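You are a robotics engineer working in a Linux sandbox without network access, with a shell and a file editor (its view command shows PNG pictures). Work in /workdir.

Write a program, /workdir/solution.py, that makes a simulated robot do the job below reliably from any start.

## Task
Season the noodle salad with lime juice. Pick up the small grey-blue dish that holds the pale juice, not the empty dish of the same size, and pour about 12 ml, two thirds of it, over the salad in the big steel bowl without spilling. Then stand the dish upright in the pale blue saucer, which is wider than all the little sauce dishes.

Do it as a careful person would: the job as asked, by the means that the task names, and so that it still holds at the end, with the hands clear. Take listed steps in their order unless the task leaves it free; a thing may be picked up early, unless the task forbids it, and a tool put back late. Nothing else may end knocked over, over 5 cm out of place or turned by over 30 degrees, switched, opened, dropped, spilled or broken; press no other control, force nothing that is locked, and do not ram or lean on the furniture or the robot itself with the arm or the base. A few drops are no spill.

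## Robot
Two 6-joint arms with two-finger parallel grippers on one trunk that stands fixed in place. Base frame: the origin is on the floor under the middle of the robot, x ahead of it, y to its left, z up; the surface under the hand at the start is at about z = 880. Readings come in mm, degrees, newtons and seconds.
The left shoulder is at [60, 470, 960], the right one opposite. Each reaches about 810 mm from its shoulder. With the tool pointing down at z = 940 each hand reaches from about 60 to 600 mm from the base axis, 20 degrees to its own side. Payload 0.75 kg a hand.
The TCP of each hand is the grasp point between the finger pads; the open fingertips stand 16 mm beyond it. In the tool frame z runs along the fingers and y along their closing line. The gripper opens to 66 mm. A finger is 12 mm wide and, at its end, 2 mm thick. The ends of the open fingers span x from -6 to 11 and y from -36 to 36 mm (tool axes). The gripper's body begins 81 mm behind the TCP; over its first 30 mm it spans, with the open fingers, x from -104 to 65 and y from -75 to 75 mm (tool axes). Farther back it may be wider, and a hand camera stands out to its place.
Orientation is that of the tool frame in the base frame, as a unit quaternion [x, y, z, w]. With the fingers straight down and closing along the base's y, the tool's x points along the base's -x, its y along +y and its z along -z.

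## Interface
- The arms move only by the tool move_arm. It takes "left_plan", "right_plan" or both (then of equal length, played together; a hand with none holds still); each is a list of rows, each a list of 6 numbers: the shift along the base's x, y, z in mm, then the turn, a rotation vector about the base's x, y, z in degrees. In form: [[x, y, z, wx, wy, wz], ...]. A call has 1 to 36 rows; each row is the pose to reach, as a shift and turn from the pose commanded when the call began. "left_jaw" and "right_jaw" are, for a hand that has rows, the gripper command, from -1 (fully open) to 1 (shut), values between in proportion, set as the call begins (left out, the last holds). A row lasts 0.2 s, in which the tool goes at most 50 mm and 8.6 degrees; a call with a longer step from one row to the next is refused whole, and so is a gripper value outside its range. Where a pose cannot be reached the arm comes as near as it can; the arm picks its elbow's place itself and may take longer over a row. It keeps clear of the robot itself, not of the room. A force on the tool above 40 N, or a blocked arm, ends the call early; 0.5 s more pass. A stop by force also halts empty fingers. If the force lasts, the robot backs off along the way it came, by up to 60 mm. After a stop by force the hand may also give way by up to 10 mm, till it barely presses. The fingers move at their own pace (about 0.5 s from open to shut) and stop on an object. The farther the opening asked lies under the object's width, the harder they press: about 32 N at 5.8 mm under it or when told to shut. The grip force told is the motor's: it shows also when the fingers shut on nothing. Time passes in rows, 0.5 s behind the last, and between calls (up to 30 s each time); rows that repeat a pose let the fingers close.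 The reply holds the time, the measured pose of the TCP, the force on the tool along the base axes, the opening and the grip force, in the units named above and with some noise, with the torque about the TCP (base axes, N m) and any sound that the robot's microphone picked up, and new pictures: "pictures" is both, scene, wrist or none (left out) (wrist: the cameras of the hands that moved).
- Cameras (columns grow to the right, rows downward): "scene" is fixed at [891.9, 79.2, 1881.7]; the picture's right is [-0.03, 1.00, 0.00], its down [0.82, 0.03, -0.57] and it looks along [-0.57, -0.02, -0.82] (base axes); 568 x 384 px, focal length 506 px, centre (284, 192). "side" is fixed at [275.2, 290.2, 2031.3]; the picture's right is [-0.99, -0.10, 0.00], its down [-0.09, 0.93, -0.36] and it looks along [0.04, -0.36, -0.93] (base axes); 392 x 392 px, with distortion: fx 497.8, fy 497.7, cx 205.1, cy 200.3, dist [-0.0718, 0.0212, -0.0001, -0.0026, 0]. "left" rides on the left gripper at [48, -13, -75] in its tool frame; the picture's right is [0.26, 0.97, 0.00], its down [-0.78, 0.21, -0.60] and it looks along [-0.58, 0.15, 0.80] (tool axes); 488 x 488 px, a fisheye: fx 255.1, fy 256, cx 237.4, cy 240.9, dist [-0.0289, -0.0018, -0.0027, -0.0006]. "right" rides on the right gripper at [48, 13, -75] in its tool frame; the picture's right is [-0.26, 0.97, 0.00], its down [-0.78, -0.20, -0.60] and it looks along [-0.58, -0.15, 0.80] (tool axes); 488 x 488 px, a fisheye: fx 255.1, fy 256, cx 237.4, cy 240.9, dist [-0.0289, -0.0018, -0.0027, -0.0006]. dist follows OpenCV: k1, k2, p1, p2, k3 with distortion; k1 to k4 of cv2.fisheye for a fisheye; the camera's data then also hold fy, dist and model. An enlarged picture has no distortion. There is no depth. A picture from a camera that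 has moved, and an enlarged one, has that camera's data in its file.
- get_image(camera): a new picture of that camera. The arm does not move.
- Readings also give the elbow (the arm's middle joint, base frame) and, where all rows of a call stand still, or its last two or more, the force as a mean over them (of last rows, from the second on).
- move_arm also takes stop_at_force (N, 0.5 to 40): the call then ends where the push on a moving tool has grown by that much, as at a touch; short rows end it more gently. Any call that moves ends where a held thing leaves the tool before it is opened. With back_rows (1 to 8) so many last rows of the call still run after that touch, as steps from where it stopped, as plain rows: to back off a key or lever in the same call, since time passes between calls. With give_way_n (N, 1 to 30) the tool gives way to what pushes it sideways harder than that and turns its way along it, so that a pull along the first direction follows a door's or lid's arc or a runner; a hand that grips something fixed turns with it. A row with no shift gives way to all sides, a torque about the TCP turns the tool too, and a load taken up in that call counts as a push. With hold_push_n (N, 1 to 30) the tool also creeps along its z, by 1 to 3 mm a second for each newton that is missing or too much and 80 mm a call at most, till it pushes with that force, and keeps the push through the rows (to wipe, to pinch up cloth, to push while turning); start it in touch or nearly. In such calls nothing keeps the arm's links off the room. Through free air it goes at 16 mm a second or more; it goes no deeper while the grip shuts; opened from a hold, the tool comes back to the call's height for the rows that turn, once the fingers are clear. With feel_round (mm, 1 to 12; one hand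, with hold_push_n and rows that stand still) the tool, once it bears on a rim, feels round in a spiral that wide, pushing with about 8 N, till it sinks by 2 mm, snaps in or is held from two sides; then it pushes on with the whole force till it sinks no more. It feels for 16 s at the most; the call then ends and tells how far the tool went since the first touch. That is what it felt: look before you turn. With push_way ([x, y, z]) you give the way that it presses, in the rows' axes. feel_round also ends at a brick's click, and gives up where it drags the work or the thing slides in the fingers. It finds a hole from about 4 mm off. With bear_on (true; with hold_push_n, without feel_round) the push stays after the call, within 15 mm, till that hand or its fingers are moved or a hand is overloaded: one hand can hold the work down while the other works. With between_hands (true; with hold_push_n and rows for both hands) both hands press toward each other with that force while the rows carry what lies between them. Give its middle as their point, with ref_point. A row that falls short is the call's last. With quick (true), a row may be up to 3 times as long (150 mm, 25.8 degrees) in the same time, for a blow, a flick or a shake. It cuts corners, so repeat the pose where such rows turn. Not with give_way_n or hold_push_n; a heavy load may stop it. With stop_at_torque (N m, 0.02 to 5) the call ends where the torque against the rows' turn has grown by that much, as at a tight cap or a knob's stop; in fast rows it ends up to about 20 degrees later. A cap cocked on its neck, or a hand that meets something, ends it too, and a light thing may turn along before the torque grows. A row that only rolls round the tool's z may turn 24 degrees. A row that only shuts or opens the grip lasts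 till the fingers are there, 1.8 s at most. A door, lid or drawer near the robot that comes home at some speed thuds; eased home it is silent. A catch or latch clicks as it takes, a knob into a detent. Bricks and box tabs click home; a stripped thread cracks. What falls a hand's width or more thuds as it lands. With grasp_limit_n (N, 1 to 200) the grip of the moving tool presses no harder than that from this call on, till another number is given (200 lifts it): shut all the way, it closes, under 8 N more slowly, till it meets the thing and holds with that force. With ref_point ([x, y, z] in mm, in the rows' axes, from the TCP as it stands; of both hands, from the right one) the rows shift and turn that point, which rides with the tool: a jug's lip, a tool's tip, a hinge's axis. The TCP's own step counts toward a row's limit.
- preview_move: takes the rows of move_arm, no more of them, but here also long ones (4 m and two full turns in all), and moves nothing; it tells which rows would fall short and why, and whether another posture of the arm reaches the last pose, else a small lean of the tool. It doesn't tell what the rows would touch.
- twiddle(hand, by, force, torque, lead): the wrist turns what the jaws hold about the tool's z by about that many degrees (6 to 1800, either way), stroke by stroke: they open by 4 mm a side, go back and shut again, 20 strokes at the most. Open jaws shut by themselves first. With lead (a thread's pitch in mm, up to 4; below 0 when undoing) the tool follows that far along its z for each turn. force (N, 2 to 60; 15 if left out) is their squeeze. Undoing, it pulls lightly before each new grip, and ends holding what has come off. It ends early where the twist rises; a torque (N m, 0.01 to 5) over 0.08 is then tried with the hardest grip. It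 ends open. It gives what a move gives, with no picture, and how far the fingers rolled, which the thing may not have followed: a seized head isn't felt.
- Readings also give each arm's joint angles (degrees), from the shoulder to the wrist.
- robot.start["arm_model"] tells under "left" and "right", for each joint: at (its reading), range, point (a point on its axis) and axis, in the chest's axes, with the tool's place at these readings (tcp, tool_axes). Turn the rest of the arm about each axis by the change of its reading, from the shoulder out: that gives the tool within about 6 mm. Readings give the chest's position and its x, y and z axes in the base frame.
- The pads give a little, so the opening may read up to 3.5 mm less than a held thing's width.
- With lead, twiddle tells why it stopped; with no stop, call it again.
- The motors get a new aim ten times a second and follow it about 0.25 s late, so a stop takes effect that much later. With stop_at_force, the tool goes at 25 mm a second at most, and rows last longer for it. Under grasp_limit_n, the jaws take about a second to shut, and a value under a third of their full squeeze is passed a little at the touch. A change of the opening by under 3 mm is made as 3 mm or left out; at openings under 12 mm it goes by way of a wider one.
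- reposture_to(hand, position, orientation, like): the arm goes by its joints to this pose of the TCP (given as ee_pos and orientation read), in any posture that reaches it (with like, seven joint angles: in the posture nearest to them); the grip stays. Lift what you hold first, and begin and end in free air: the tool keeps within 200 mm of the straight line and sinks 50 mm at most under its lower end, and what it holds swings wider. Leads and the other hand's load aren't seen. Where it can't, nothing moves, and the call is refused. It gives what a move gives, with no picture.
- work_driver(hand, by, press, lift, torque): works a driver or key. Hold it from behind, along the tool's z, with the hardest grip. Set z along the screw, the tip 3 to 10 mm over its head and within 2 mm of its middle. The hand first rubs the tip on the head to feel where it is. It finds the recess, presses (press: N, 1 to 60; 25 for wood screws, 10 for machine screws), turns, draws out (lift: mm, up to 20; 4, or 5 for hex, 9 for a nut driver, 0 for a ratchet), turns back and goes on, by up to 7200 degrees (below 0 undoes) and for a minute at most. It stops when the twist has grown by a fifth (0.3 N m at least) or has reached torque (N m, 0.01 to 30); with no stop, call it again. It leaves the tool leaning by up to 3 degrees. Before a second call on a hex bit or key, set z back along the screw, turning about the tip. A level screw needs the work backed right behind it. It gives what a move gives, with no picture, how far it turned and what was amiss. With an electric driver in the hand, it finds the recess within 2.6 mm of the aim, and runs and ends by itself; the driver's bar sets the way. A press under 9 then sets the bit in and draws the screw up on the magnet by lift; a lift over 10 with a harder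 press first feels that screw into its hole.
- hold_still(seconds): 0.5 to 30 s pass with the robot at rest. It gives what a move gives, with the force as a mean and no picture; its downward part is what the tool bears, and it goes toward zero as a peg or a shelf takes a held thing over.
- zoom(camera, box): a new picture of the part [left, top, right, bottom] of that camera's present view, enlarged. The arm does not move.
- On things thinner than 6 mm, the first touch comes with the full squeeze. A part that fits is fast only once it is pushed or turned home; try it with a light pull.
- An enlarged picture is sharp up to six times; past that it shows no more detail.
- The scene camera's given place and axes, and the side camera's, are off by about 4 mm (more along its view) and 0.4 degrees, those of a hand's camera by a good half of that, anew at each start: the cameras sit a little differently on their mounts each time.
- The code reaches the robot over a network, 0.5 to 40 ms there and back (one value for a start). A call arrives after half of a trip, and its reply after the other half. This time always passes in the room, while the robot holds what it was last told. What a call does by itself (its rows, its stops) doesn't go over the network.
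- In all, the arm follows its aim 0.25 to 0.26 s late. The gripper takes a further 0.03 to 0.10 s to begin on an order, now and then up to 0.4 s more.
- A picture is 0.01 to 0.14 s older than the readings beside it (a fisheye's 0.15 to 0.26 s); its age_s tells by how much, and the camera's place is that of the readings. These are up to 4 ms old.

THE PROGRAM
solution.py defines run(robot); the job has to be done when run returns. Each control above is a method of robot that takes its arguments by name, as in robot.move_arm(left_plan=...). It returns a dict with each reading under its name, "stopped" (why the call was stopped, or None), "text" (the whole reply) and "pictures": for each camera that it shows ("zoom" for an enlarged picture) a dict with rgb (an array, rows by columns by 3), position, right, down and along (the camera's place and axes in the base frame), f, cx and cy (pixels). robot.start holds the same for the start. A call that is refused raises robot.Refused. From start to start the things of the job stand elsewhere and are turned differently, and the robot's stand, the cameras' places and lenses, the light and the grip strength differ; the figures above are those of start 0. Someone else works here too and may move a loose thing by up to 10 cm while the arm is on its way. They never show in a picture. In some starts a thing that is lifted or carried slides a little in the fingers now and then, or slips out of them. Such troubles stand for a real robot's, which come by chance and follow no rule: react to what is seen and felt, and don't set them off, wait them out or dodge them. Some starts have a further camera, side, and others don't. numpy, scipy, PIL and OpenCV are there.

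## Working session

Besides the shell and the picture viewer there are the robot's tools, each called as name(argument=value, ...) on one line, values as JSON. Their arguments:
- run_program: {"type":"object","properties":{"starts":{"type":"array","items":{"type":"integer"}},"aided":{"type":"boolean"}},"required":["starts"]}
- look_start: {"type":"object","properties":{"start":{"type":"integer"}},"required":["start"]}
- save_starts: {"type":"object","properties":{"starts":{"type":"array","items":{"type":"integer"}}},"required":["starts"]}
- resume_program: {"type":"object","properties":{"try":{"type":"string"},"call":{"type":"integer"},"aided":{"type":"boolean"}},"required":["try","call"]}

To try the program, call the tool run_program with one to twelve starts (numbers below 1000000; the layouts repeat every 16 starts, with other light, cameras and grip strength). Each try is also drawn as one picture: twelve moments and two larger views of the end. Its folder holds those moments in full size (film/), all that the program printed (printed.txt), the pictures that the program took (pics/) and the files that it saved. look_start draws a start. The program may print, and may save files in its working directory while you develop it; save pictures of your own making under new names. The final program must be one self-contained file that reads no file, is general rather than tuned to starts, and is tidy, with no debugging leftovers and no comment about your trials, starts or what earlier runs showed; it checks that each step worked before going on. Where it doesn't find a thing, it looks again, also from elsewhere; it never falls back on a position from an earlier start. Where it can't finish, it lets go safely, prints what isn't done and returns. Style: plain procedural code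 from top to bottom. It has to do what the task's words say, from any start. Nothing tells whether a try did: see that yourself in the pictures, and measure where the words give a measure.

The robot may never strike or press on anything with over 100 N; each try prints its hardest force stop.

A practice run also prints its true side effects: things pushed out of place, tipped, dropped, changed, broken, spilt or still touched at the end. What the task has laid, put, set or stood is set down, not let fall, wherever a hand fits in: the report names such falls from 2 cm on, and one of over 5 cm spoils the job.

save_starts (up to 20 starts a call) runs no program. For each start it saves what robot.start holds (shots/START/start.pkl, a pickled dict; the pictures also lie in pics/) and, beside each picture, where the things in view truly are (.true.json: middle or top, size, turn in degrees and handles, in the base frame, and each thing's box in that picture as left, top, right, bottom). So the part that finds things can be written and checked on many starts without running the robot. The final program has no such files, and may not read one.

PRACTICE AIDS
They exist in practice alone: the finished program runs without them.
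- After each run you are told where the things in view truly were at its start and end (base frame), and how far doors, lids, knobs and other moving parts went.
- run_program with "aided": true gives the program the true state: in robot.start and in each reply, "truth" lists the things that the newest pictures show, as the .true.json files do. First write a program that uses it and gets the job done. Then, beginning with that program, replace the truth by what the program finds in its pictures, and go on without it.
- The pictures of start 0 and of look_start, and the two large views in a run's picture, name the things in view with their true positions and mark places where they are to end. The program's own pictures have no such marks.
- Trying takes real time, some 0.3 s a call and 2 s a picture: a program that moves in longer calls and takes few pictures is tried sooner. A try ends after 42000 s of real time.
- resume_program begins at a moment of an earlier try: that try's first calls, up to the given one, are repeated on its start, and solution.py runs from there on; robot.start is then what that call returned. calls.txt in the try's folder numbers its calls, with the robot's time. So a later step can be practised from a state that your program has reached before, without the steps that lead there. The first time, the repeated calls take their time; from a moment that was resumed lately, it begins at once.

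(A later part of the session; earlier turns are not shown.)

View /workdir/dev/m191.png

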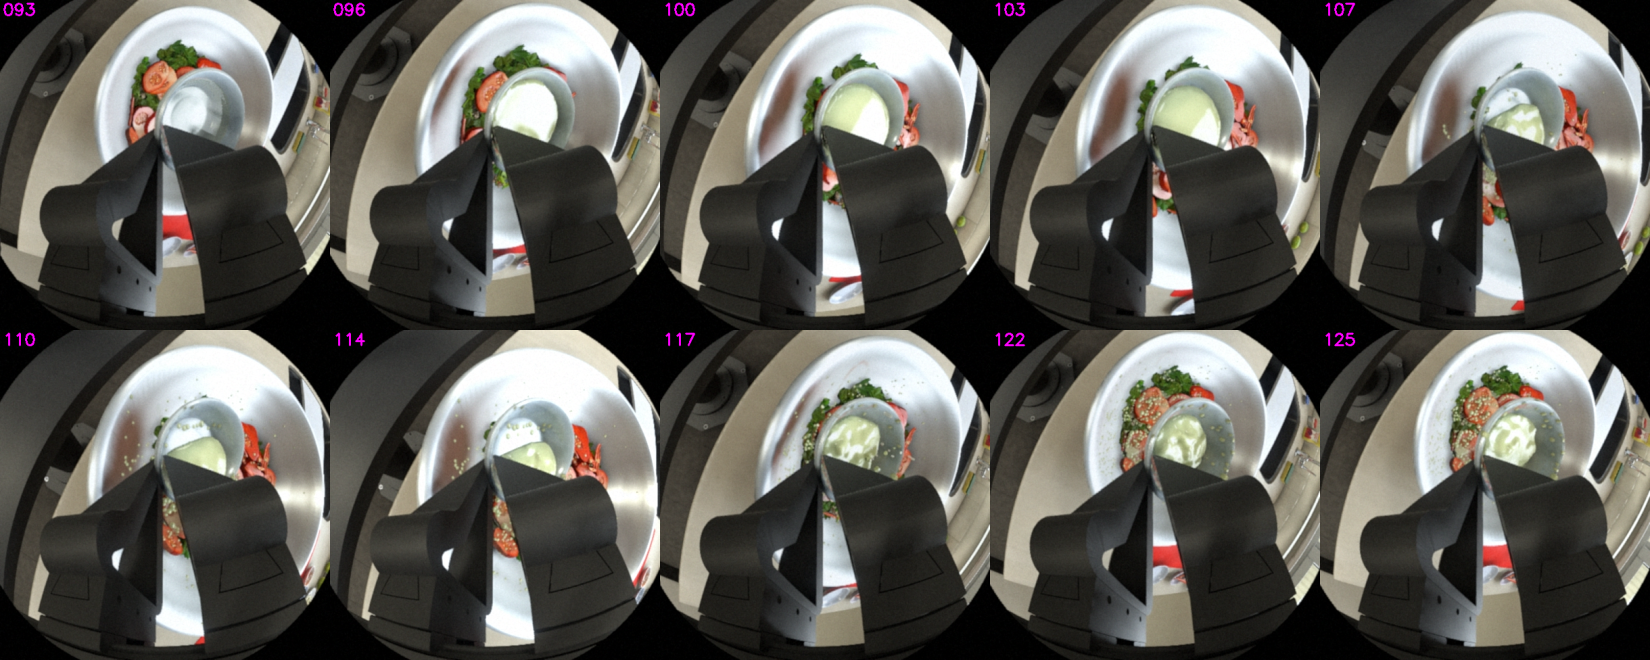

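```bash
cd /workdir && cmp solution.py dev/final_036.py && echo same && python3 -m py_compile solution.py && wc solution.py && grep -nE "open\(|pickle|np\.load|imread|imwrite|\.save\(|truth|TODO|debug|DEBUG" solution.py; echo ---; grep -niE "#.*(start [0-9]|trial|earlier run|tries|practice)" solution.py; echo ---; grep -n "print(" solution.py | head -80; echo ---
```

```text
same
 1022  6080 44810 solution.py
---
---
904:        print("Not checked: the dish was tipped over the salad, but the juice left in it could not be made out.")
906:        print(f"Poured about {1 - left:.0%} of the juice over the salad.")
908:        print(f"Not done as asked: {1 - left:.0%} of the juice seem to be poured, not two thirds.")
1006:            print("The dish stands in the saucer.")
1022:        print(f"Not done: {pouring}standing the dish in the saucer ({why}).")
---
```

```bash
cd /workdir && sed -n 1,80p solution.py && echo ... && grep -n "^def \|^class " solution.py
```

```text
"""Pour two thirds of the lime juice over the salad and stand the dish in the saucer.

Lengths are in mm, angles in degrees, volumes in ml. The right arm does the job. Its readings
are some degrees off, so each thing is measured with the wrist camera just before it is needed.
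"""
import cv2
import numpy as np
from scipy.ndimage import gaussian_filter, map_coordinates, maximum_filter
from scipy.optimize import least_squares
from scipy.spatial.transform import Rotation as Rot

UP = np.array([0.0, 0.0, 1.0])
DOWN = Rot.from_quat([0, 1, 0, 0])
COUNTER = 880.0
ROUND = np.linspace(0, 2 * np.pi, 120, endpoint=False)

# Rims: radius of the lip's middle, its half thickness, its height, and the wall's lean.
DISH = {"radius": 31.8, "lip": 1.4, "height": 25.7, "flare": 28}
SAUCER = {"radius": 45.6, "lip": 1.4, "height": 20.0, "flare": 45}
BOWL = {"radius": 137.0, "lip": 2.0, "height": 96.0, "flare": 40}

# How far the salad lies under the bowl's rim, and how near two places are to count as the same.
SALAD_DEPTH = 55
SAME_PLACE = 45

# The dish's inner face: depth under the rim at each radius.
INSIDE_RADIUS = [0, 19, 21.2, 23.1, 26.7, 30.2]
INSIDE_DEPTH = [19.6, 19.4, 18.4, 15.4, 7.7, 0]

# Front inner corner of an open fingertip and the middle line of the fingers, in tool axes.
TIP = np.array([7.5, 33.1, 16.0])
FINGER_X = 2.5

# The pinch on the dish's wall: its lean and depth, the forces it shuts by, and the depths needed to go on.
WALL_LEAN = 25
PINCH_DEPTH = 17.2
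TO_WALL = np.array([0.0, -1.0, 0.0])
HELD_AXIS = np.array([0.0, 0.44, -0.898])
GRIP = (3, 7, 15, 200)
DEPTH_AT_LIFT = 15.5
DEPTH_AT_BOWL = 11.5
REGRIPS = 8

# How far the foot of the pouring dish is under the bowl's rim, and how high the juice stands over its lip.
POUR_DEPTH = 27
MENISCUS = 1.6

# The share of the juice that runs out for each degree of tilt, and the part of its volume a tipped pool reads as.
SHARE_PER_DEGREE = 0.034
TIPPED_READING = 0.6

# Shares of the juice to stay in the dish.
KEEP = 0.38
KEEP_AT_LEAST = 0.2
KEEP_AT_MOST = 0.45

# Height of the dish's rim over the saucer's when it stands in it, and places to look from.
REST = 9.7
LOOKOUTS = [(330, -280), (330, -80), (400, 100), (520, -120), (520, -300)]

# Where the six joints stand in the readings, and the angle each trails its aim by.
JOINTS = [0, 1, 3, 4, 5, 6]
FRICTION = np.array([0.15, 0.85, 0.35, 0.2, 0.25, 0.2])


class Trouble(Exception):
    """A step that cannot be finished."""


class Setback(Trouble):
    """A step that failed, but can be tried again with a fresh grip."""


# ---------------------------------------------------------------- geometry

def unit(v):
    v = np.asarray(v, float)
    return v / np.linalg.norm(v, axis=-1, keepdims=True)


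...
66:class Trouble(Exception):
70:class Setback(Trouble):
76:def unit(v):
81:def level(v, up=UP):
86:def angle(a, b):
90:def turn(axis, degrees):
94:def frame(up, ahead):
99:def across(n):
105:def spokes(n):
110:def pose(reading):
114:def pose_gap(p, R, p0, R0):
120:def forward(model, q):
134:def inverse(model, p, R, q):
147:def joints(arm):
152:def new_arm(robot):
161:def hand(arm):
167:def reachable(arm, p, R):
173:def follow(arm, path, hold, **options):
199:def move(arm, p, R, speed=150, spin=30, point=np.zeros(3), hold=2, **options):
220:def settle(arm, p, R, within, **options):
230:def set_jaws(arm, opening, rows=3, **options):
240:def project(cam, points):
259:def sample(image, uv):
263:def placed(arm, cam, name):
273:def look(arm, name="right"):
278:def close_up(arm, cam, centre, radius):
290:def in_tool(arm, cam):
297:def find_tip(cam, side):
313:def calibrate(arm, cam):
326:def tints(cam):
342:def spot(cam, shape, middle, span):
374:def seek_edges(cam, points, reach, margin, shine):
399:def misses(cam, points, edges):
404:def fit_rim(cam, shape, centre, axis, reaches, prior=None, shine=0.0):
436:def dish_inside(centre, axis):
447:def volume_under(surface, centre, axis, up):
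452:def measure_juice(cam, centre, axis, up):
471:def churns(cam, centre, axis):
480:def tilt_for(volume):
490:def mask_held(arm, cam):
500:def level_by(arm, centre, axis, trust=1.0):
508:def best_of(fits):
512:def plausible(fit, guess, least):
517:def shows_steel(cam, rim, axis):
524:def shows_salad(cam, rim):
530:def locate_bowl(arm, guess):
546:def locate(arm, shape, guess):
568:def sightings(arm, cams, shape):
576:def look_round(arm):
580:def seek(arm, shape, name, view):
609:def pinch_pose(centre, side, back=0.0):
617:def carry_pose(arm, centre, side):
624:def held_centre(arm):
629:def pinched_wall(centre, axis):
634:def pinch_prior(centre, axis):
640:def feel_hold(arm):
647:def pinch_depth(centre, axis):
652:def check_hold(arm):
668:def insist_on_hold(arm, depth):
675:def travel(arm, p, R, **options):
683:def lower_dish(arm, centre, side):
693:def let_go(arm):
702:def rise(arm):
714:def free_hand(arm):
736:def find_bowl(arm):
742:def calibrate_camera(arm, bowl):
751:def pinch_side(arm, dish, bowl):
760:def reach_dish(arm, dish, side):
781:def pick_up(arm, bowl):
804:def pour_pose(arm, bowl, short, tilt, lift):
818:def shortfall(arm, bowl, stages):
824:def over_bowl(arm, bowl, attempt=0):
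829:def tip_dish(arm, bowl, short, tilt, lift, spin, hold):
843:def enter_bowl(arm):
858:def tip_up_to(arm, bowl, short, top, enough):
879:def share_left(arm):
892:def pour(arm):
913:def refit_saucer(arm, saucer):
921:def over_saucer(arm, saucer, height, aside):
927:def reach_saucer(arm):
942:def stands_in(arm, saucer):
957:def lower_into_saucer(arm):
968:def stand_in_saucer(arm):
986:def recover(arm):
995:def job(robot, arm):
1015:def run(robot):
```

```bash
cd /workdir && D=$(ls -d */042* 042* 2>/dev/null | head -1); echo $D; ls $D | head -30; for s in $(seq 199 210); do f=$(ls -d $D/*$s* 2>/dev/null | head -1); echo "== $s ($f)"; [ -d "$f" ] && { cat $f/printed.txt | tail -4; wc -l < $f/calls.txt; }; done
```

```text
runs/042_start199
calls.txt
film
film.png
pics
printed.txt
solution.py
== 199 ()
== 200 ()
== 201 ()
== 202 ()
== 203 ()
== 204 ()
== 205 ()
== 206 ()
== 207 ()
== 208 ()
== 209 ()
== 210 ()
```

```bash
cd /workdir && sed -n 775,1022p solution.py
```

```text
    if share < 0.5 or np.linalg.norm(seen - dish) > 5:
        travel(arm, *pinch_pose(dish, side, 30), speed=25)
        raise Setback("the fingers are not astride the dish's wall")
    return seen


def pick_up(arm, bowl):
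    def view(place, attempt):
        return pinch_pose(place, turn(UP, -35 * attempt).apply(pinch_side(arm, place, bowl)), 150)

    set_jaws(arm, 22, 1)
    dish = seek(arm, DISH, "dish of lime juice", view)
    side = pinch_side(arm, dish, bowl)
    dish = reach_dish(arm, dish, side)
    arm["full"], arm["home"] = arm["full"] or arm["juice"], (dish, side, arm["skew"])
    for force in GRIP:
        arm["width"] = set_jaws(arm, 0, 8 if force == GRIP[0] else 3, grasp_limit_n=force)
    wall = np.array([FINGER_X, -1.5, TIP[2] - PINCH_DEPTH])
    arm["dish"] = wall - DISH["radius"] * level(TO_WALL, HELD_AXIS), HELD_AXIS
    if check_hold(arm)[2] < 0.45 or arm["now"]["right_grip_width"] > 5:
        let_go(arm)
        raise Setback("the fingers did not shut on the dish's wall")
    for height, speed in ((15, 15), (125, 60)):
        travel(arm, *carry_pose(arm, dish + height * UP, side), speed=speed)
        insist_on_hold(arm, DEPTH_AT_LIFT)


# ---------------------------------------------------------------- pouring

def pour_pose(arm, bowl, short, tilt, lift):
    """The tool pose that tips the dish low over the salad, short of the bowl's middle, and its lip in tool axes.

    The dish hangs over the salad's outer part, clear of the pieces that the juice stirs in the middle.
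    """
    side = level(arm["shoulder"] - bowl)
    way = np.cross(UP, side)
    foot = DISH["height"] * np.cos(np.radians(tilt)) - 10 * np.sin(np.radians(tilt))
    lip = bowl + short * side - max(80 - short, 5) * way + (foot - POUR_DEPTH + lift) * UP
    p, R = carry_pose(arm, lip - DISH["radius"] * way, side)
    tipping = turn(np.cross(UP, way), tilt)
    return lip + tipping.apply(p - lip), tipping * R, R.inv().apply(lip - p)


def shortfall(arm, bowl, stages):
    """How far short of the bowl's middle the dish must stay for the arm to reach these tilts and lifts."""
    return next((short for short in range(55, 200, 5)
                 if all(reachable(arm, *pour_pose(arm, bowl, short, *stage)[:2]) for stage in stages)), 200)


def over_bowl(arm, bowl, attempt=0):
    """The tool pose that holds the dish upright above the bowl's rim, farther back at each attempt."""
    return pour_pose(arm, bowl, max(shortfall(arm, bowl, [(0, 70)]), 70) + 35 * attempt, 0, 70)[:2]


def tip_dish(arm, bowl, short, tilt, lift, spin, hold):
    """Tip the dish about its lip; return the bowl's new place (None if it is not made out) and a close-up."""
    p, R, lip = pour_pose(arm, bowl, short, tilt, lift)
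    travel(arm, p, R, speed=40, spin=spin, point=lip, hold=hold)
    cam, near, _ = check_hold(arm)
    reaches = (10, 6, 3, 2, 1.2) if lift else (6, 3, 2, 1.2)
    centre, axis, share = fit_rim(mask_held(arm, cam), BOWL, bowl, UP, reaches)
    agrees = share > 0.3 and angle(axis, UP) < 5.5 and np.linalg.norm(centre - bowl) < 18
    if not (agrees and (tilt or shows_steel(cam, centre, axis))):
        return None, near
    trust = 0.5 if tilt else 1.0
    return bowl + trust * (level_by(arm, centre, axis, trust) - bowl), near


def enter_bowl(arm):
    """Lower the upright dish into the bowl; return the bowl's place and how far short of its middle the dish is."""
    for _ in range(3):
        bowl = seek(arm, BOWL, "salad bowl", lambda place, attempt: over_bowl(arm, place, attempt))
        insist_on_hold(arm, DEPTH_AT_BOWL)
        short = shortfall(arm, bowl, [(0, 25), (13, 0), (38, 0)])
        if short > 75:
            raise Trouble("the salad is out of the arm's reach")
        bowl = tip_dish(arm, bowl, short, 0, 25, 6, 3)[0]
        if bowl is not None:
            return bowl, short
        rise(arm)
    raise Trouble("the bowl's rim could not be made out for the pour")


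def tip_up_to(arm, bowl, short, top, enough):
    """Tip the dish in ever smaller steps, to an angle or till the share of juice seen in it is down to enough.

    Then right it and lift it out; return the tilt it came to and that share, or None if it was not made out.
    """
    asked, lift, spin = 12, 5, 6
    for _ in range(9):
        seen, near = tip_dish(arm, bowl, short, asked, lift, spin, 3 if asked < 20 else 10)
        bowl = bowl if seen is None else seen
        up = hand(arm)[1].inv().apply(UP)
        tilt, (volume, contrast) = angle(arm["dish"][1], up), measure_juice(near, *arm["dish"], up)
        left = volume / (TIPPED_READING * arm["full"]) if tilt > 21 and contrast > 0.09 else 1.0
        if tilt > top - 1.2 or left < enough:
            break
        to_go = min(top - tilt, (left - enough) / SHARE_PER_DEGREE + 2)
        asked, lift, spin = min(tilt + np.clip(0.55 * to_go, 3, 7), top), 0, 3.5
    tip_dish(arm, bowl, short, 0, 20, 12, 2)
    travel(arm, *over_bowl(arm, bowl), speed=60)
    return tilt, left if left < 1 else None


def share_left(arm):
    """The share of the juice in the upright dish, as the median of three looks; None if it does not come to rest."""
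    volumes = []
    for _ in range(7):
        arm["now"] = arm["robot"].hold_still(seconds=0.7)
        near = check_hold(arm)[1]
        if not churns(near, *arm["dish"]):
            volumes.append(measure_juice(near, *arm["dish"], hand(arm)[1].inv().apply(UP))[0])
        if len(volumes) == 3:
            break
    return np.median(volumes) / arm["full"] if volumes else None


def pour(arm):
    """Tip the dish to where it keeps a good third, measure what is left, and pour on if that is too much."""
    top = tilt_for(KEEP * arm["full"])
    for enough in (KEEP, KEEP - 0.04, KEEP - 0.08):
        tilt, tipped = tip_up_to(arm, *enter_bowl(arm), top, enough)
        # Both readings tend to come out high over the shining bowl, so the lower one counts.
        left = min((share for share in (tipped, share_left(arm)) if share is not None), default=None)
        if left is None or left < KEEP_AT_MOST:
            break
        top = min(tilt + max(0.85 * (left - KEEP) / SHARE_PER_DEGREE, 2.2), top + 4)
    arm["poured"] = True
    if left is None:
        print("Not checked: the dish was tipped over the salad, but the juice left in it could not be made out.")
    elif KEEP_AT_LEAST < left < KEEP_AT_MOST:
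        print(f"Poured about {1 - left:.0%} of the juice over the salad.")
    else:
        print(f"Not done as asked: {1 - left:.0%} of the juice seem to be poured, not two thirds.")


# ---------------------------------------------------------------- standing the dish in the saucer

def refit_saucer(arm, saucer):
    """The saucer's place in a close-up from where the hand now is, or None."""
    near = close_up(arm, check_hold(arm)[0], saucer, 62)
    centre, _, share = fit_rim(mask_held(arm, near), SAUCER, saucer, UP, (5, 3, 1.5, 0.8),
                               lambda c, n: np.r_[n[:2] / 0.01, (c - saucer) / [10, 10, 2]])
    return centre if share > 0.5 and np.linalg.norm(centre - saucer) < 9 else None


def over_saucer(arm, saucer, height, aside):
    """The tool pose that holds the dish above the saucer's rim, and aside so that the camera sees past it."""
    side = level(arm["shoulder"] - saucer)
    return carry_pose(arm, saucer + height * UP + aside * np.cross(UP, side), side)


def reach_saucer(arm):
    """Bring the dish just over the saucer, measuring on the way; return the saucer's place, or None if it is gone."""
    saucer = seek(arm, SAUCER, "saucer", lambda place, attempt: over_saucer(arm, place, 135, 60 + 30 * attempt))
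    check_hold(arm)
    travel(arm, *over_saucer(arm, saucer, 65, 40), speed=70)
    check_hold(arm)
    saucer = locate(arm, SAUCER, saucer)
    for gap in (28, 14):
        if saucer is not None:
            arm["last seen"]["saucer"] = saucer
            travel(arm, *over_saucer(arm, saucer, REST + gap, 0), speed=1.2 * gap)
            saucer = refit_saucer(arm, saucer)
    return saucer


def stands_in(arm, saucer):
    """Whether the dish is seen upright in the saucer."""
    near = close_up(arm, look(arm), saucer, 62)
    if near is None:
        return False
    saucer, up, _ = fit_rim(near, SAUCER, saucer, UP, (8, 5, 3, 1.5, 0.8))
    rest = saucer + REST * up
    for start in [rest, *rest + 9 * spokes(up)[::20]]:
        centre, axis, share = fit_rim(near, DISH, start, up, (5, 3, 1.5, 0.8), shine=0.4)
        off = centre - rest
        if share > 0.5 and angle(axis, up) < 8 and abs(off @ up) < 4 and np.linalg.norm(off) < 17:
            return True
    return False


def lower_into_saucer(arm):
    for _ in range(3):
        saucer = reach_saucer(arm)
        if saucer is not None:
            side = level(arm["shoulder"] - saucer)
            lower_dish(arm, saucer + REST * UP - 1.5 * side, side)
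            return
        rise(arm)
    raise Trouble("the saucer could not be made out under the dish")


def stand_in_saucer(arm):
    """Set the dish down in the saucer and look whether it stands there, also if it left the fingers early."""
    try:
        lower_into_saucer(arm)
    except Setback:
        if arm["dish"] or "saucer" not in arm["last seen"]:
            raise
    let_go(arm)
    saucer = arm["last seen"]["saucer"]
    arm["last seen"]["dish of lime juice"] = saucer + REST * UP
    seen_from_near = stands_in(arm, saucer)
    rise(arm)
    if not (stands_in(arm, saucer) or seen_from_near):
        raise Setback("the dish is not seen upright in the saucer")


# ---------------------------------------------------------------- the job

def recover(arm):
    """Free the hand, whatever comes in between."""
    for _ in range(2):
        try:
            return free_hand(arm)
        except (Trouble, arm["robot"].Refused):
            continue


def job(robot, arm):
    pictures = robot.start["pictures"]
    arm["overview"] = [placed(arm, pictures[name], name) for name in ("scene", "side") if name in pictures]
    bowl = find_bowl(arm)
    calibrate_camera(arm, bowl)
    while True:
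        try:
            pick_up(arm, bowl)
            if not arm["poured"]:
                pour(arm)
            stand_in_saucer(arm)
            print("The dish stands in the saucer.")
            return
        except Setback as why:
            if arm["regrips"] == REGRIPS:
                raise
            arm["regrips"] += 1
            recover(arm)


def run(robot):
    arm = new_arm(robot)
    try:
        job(robot, arm)
    except (Trouble, ValueError, robot.Refused) as why:
        recover(arm)
        pouring = "" if arm["poured"] else "pouring the juice and "
        print(f"Not done: {pouring}standing the dish in the saucer ({why}).")
```

```bash
cd /workdir && for s in $(seq 199 210); do f=runs/042_start$s; echo "== $s same=$(cmp -s $f/solution.py solution.py && echo yes || echo NO) calls=$(wc -l < $f/calls.txt) grips=$(grep -cE "grasp_limit_n.{1,4}200" $f/calls.txt)"; cat $f/printed.txt; done; grep -m3 "grasp_limit" runs/042_start203/calls.txt | cut -c1-200
```

```text
== 199 same=yes calls=92 grips=0
Poured about 62% of the juice over the salad.
The dish stands in the saucer.
== 200 same=yes calls=94 grips=0
Poured about 68% of the juice over the salad.
The dish stands in the saucer.
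== 201 same=yes calls=130 grips=0
Poured about 68% of the juice over the salad.
The dish stands in the saucer.
== 202 same=yes calls=93 grips=0
Poured about 64% of the juice over the salad.
The dish stands in the saucer.
== 203 same=yes calls=150 grips=0
Poured about 62% of the juice over the salad.
The dish stands in the saucer.
== 204 same=yes calls=97 grips=0
Poured about 61% of the juice over the salad.
The dish stands in the saucer.
== 205 same=yes calls=93 grips=0
Poured about 61% of the juice over the salad.
The dish stands in the saucer.
== 206 same=yes calls=99 grips=0
Poured about 68% of the juice over the salad.
The dish stands in the saucer.
== 207 same=yes calls=95 grips=0
Poured about 67% of the juice over the salad.
The dish stands in the saucer.
== 208 same=yes calls=92 grips=0
Poured about 67% of the juice over the salad.
The dish stands in the saucer.
== 209 same=yes calls=105 grips=0
Poured about 62% of the juice over the salad.
The dish stands in the saucer.
== 210 same=yes calls=94 grips=0
Poured about 61% of the juice over the salad.
The dish stands in the saucer.
```

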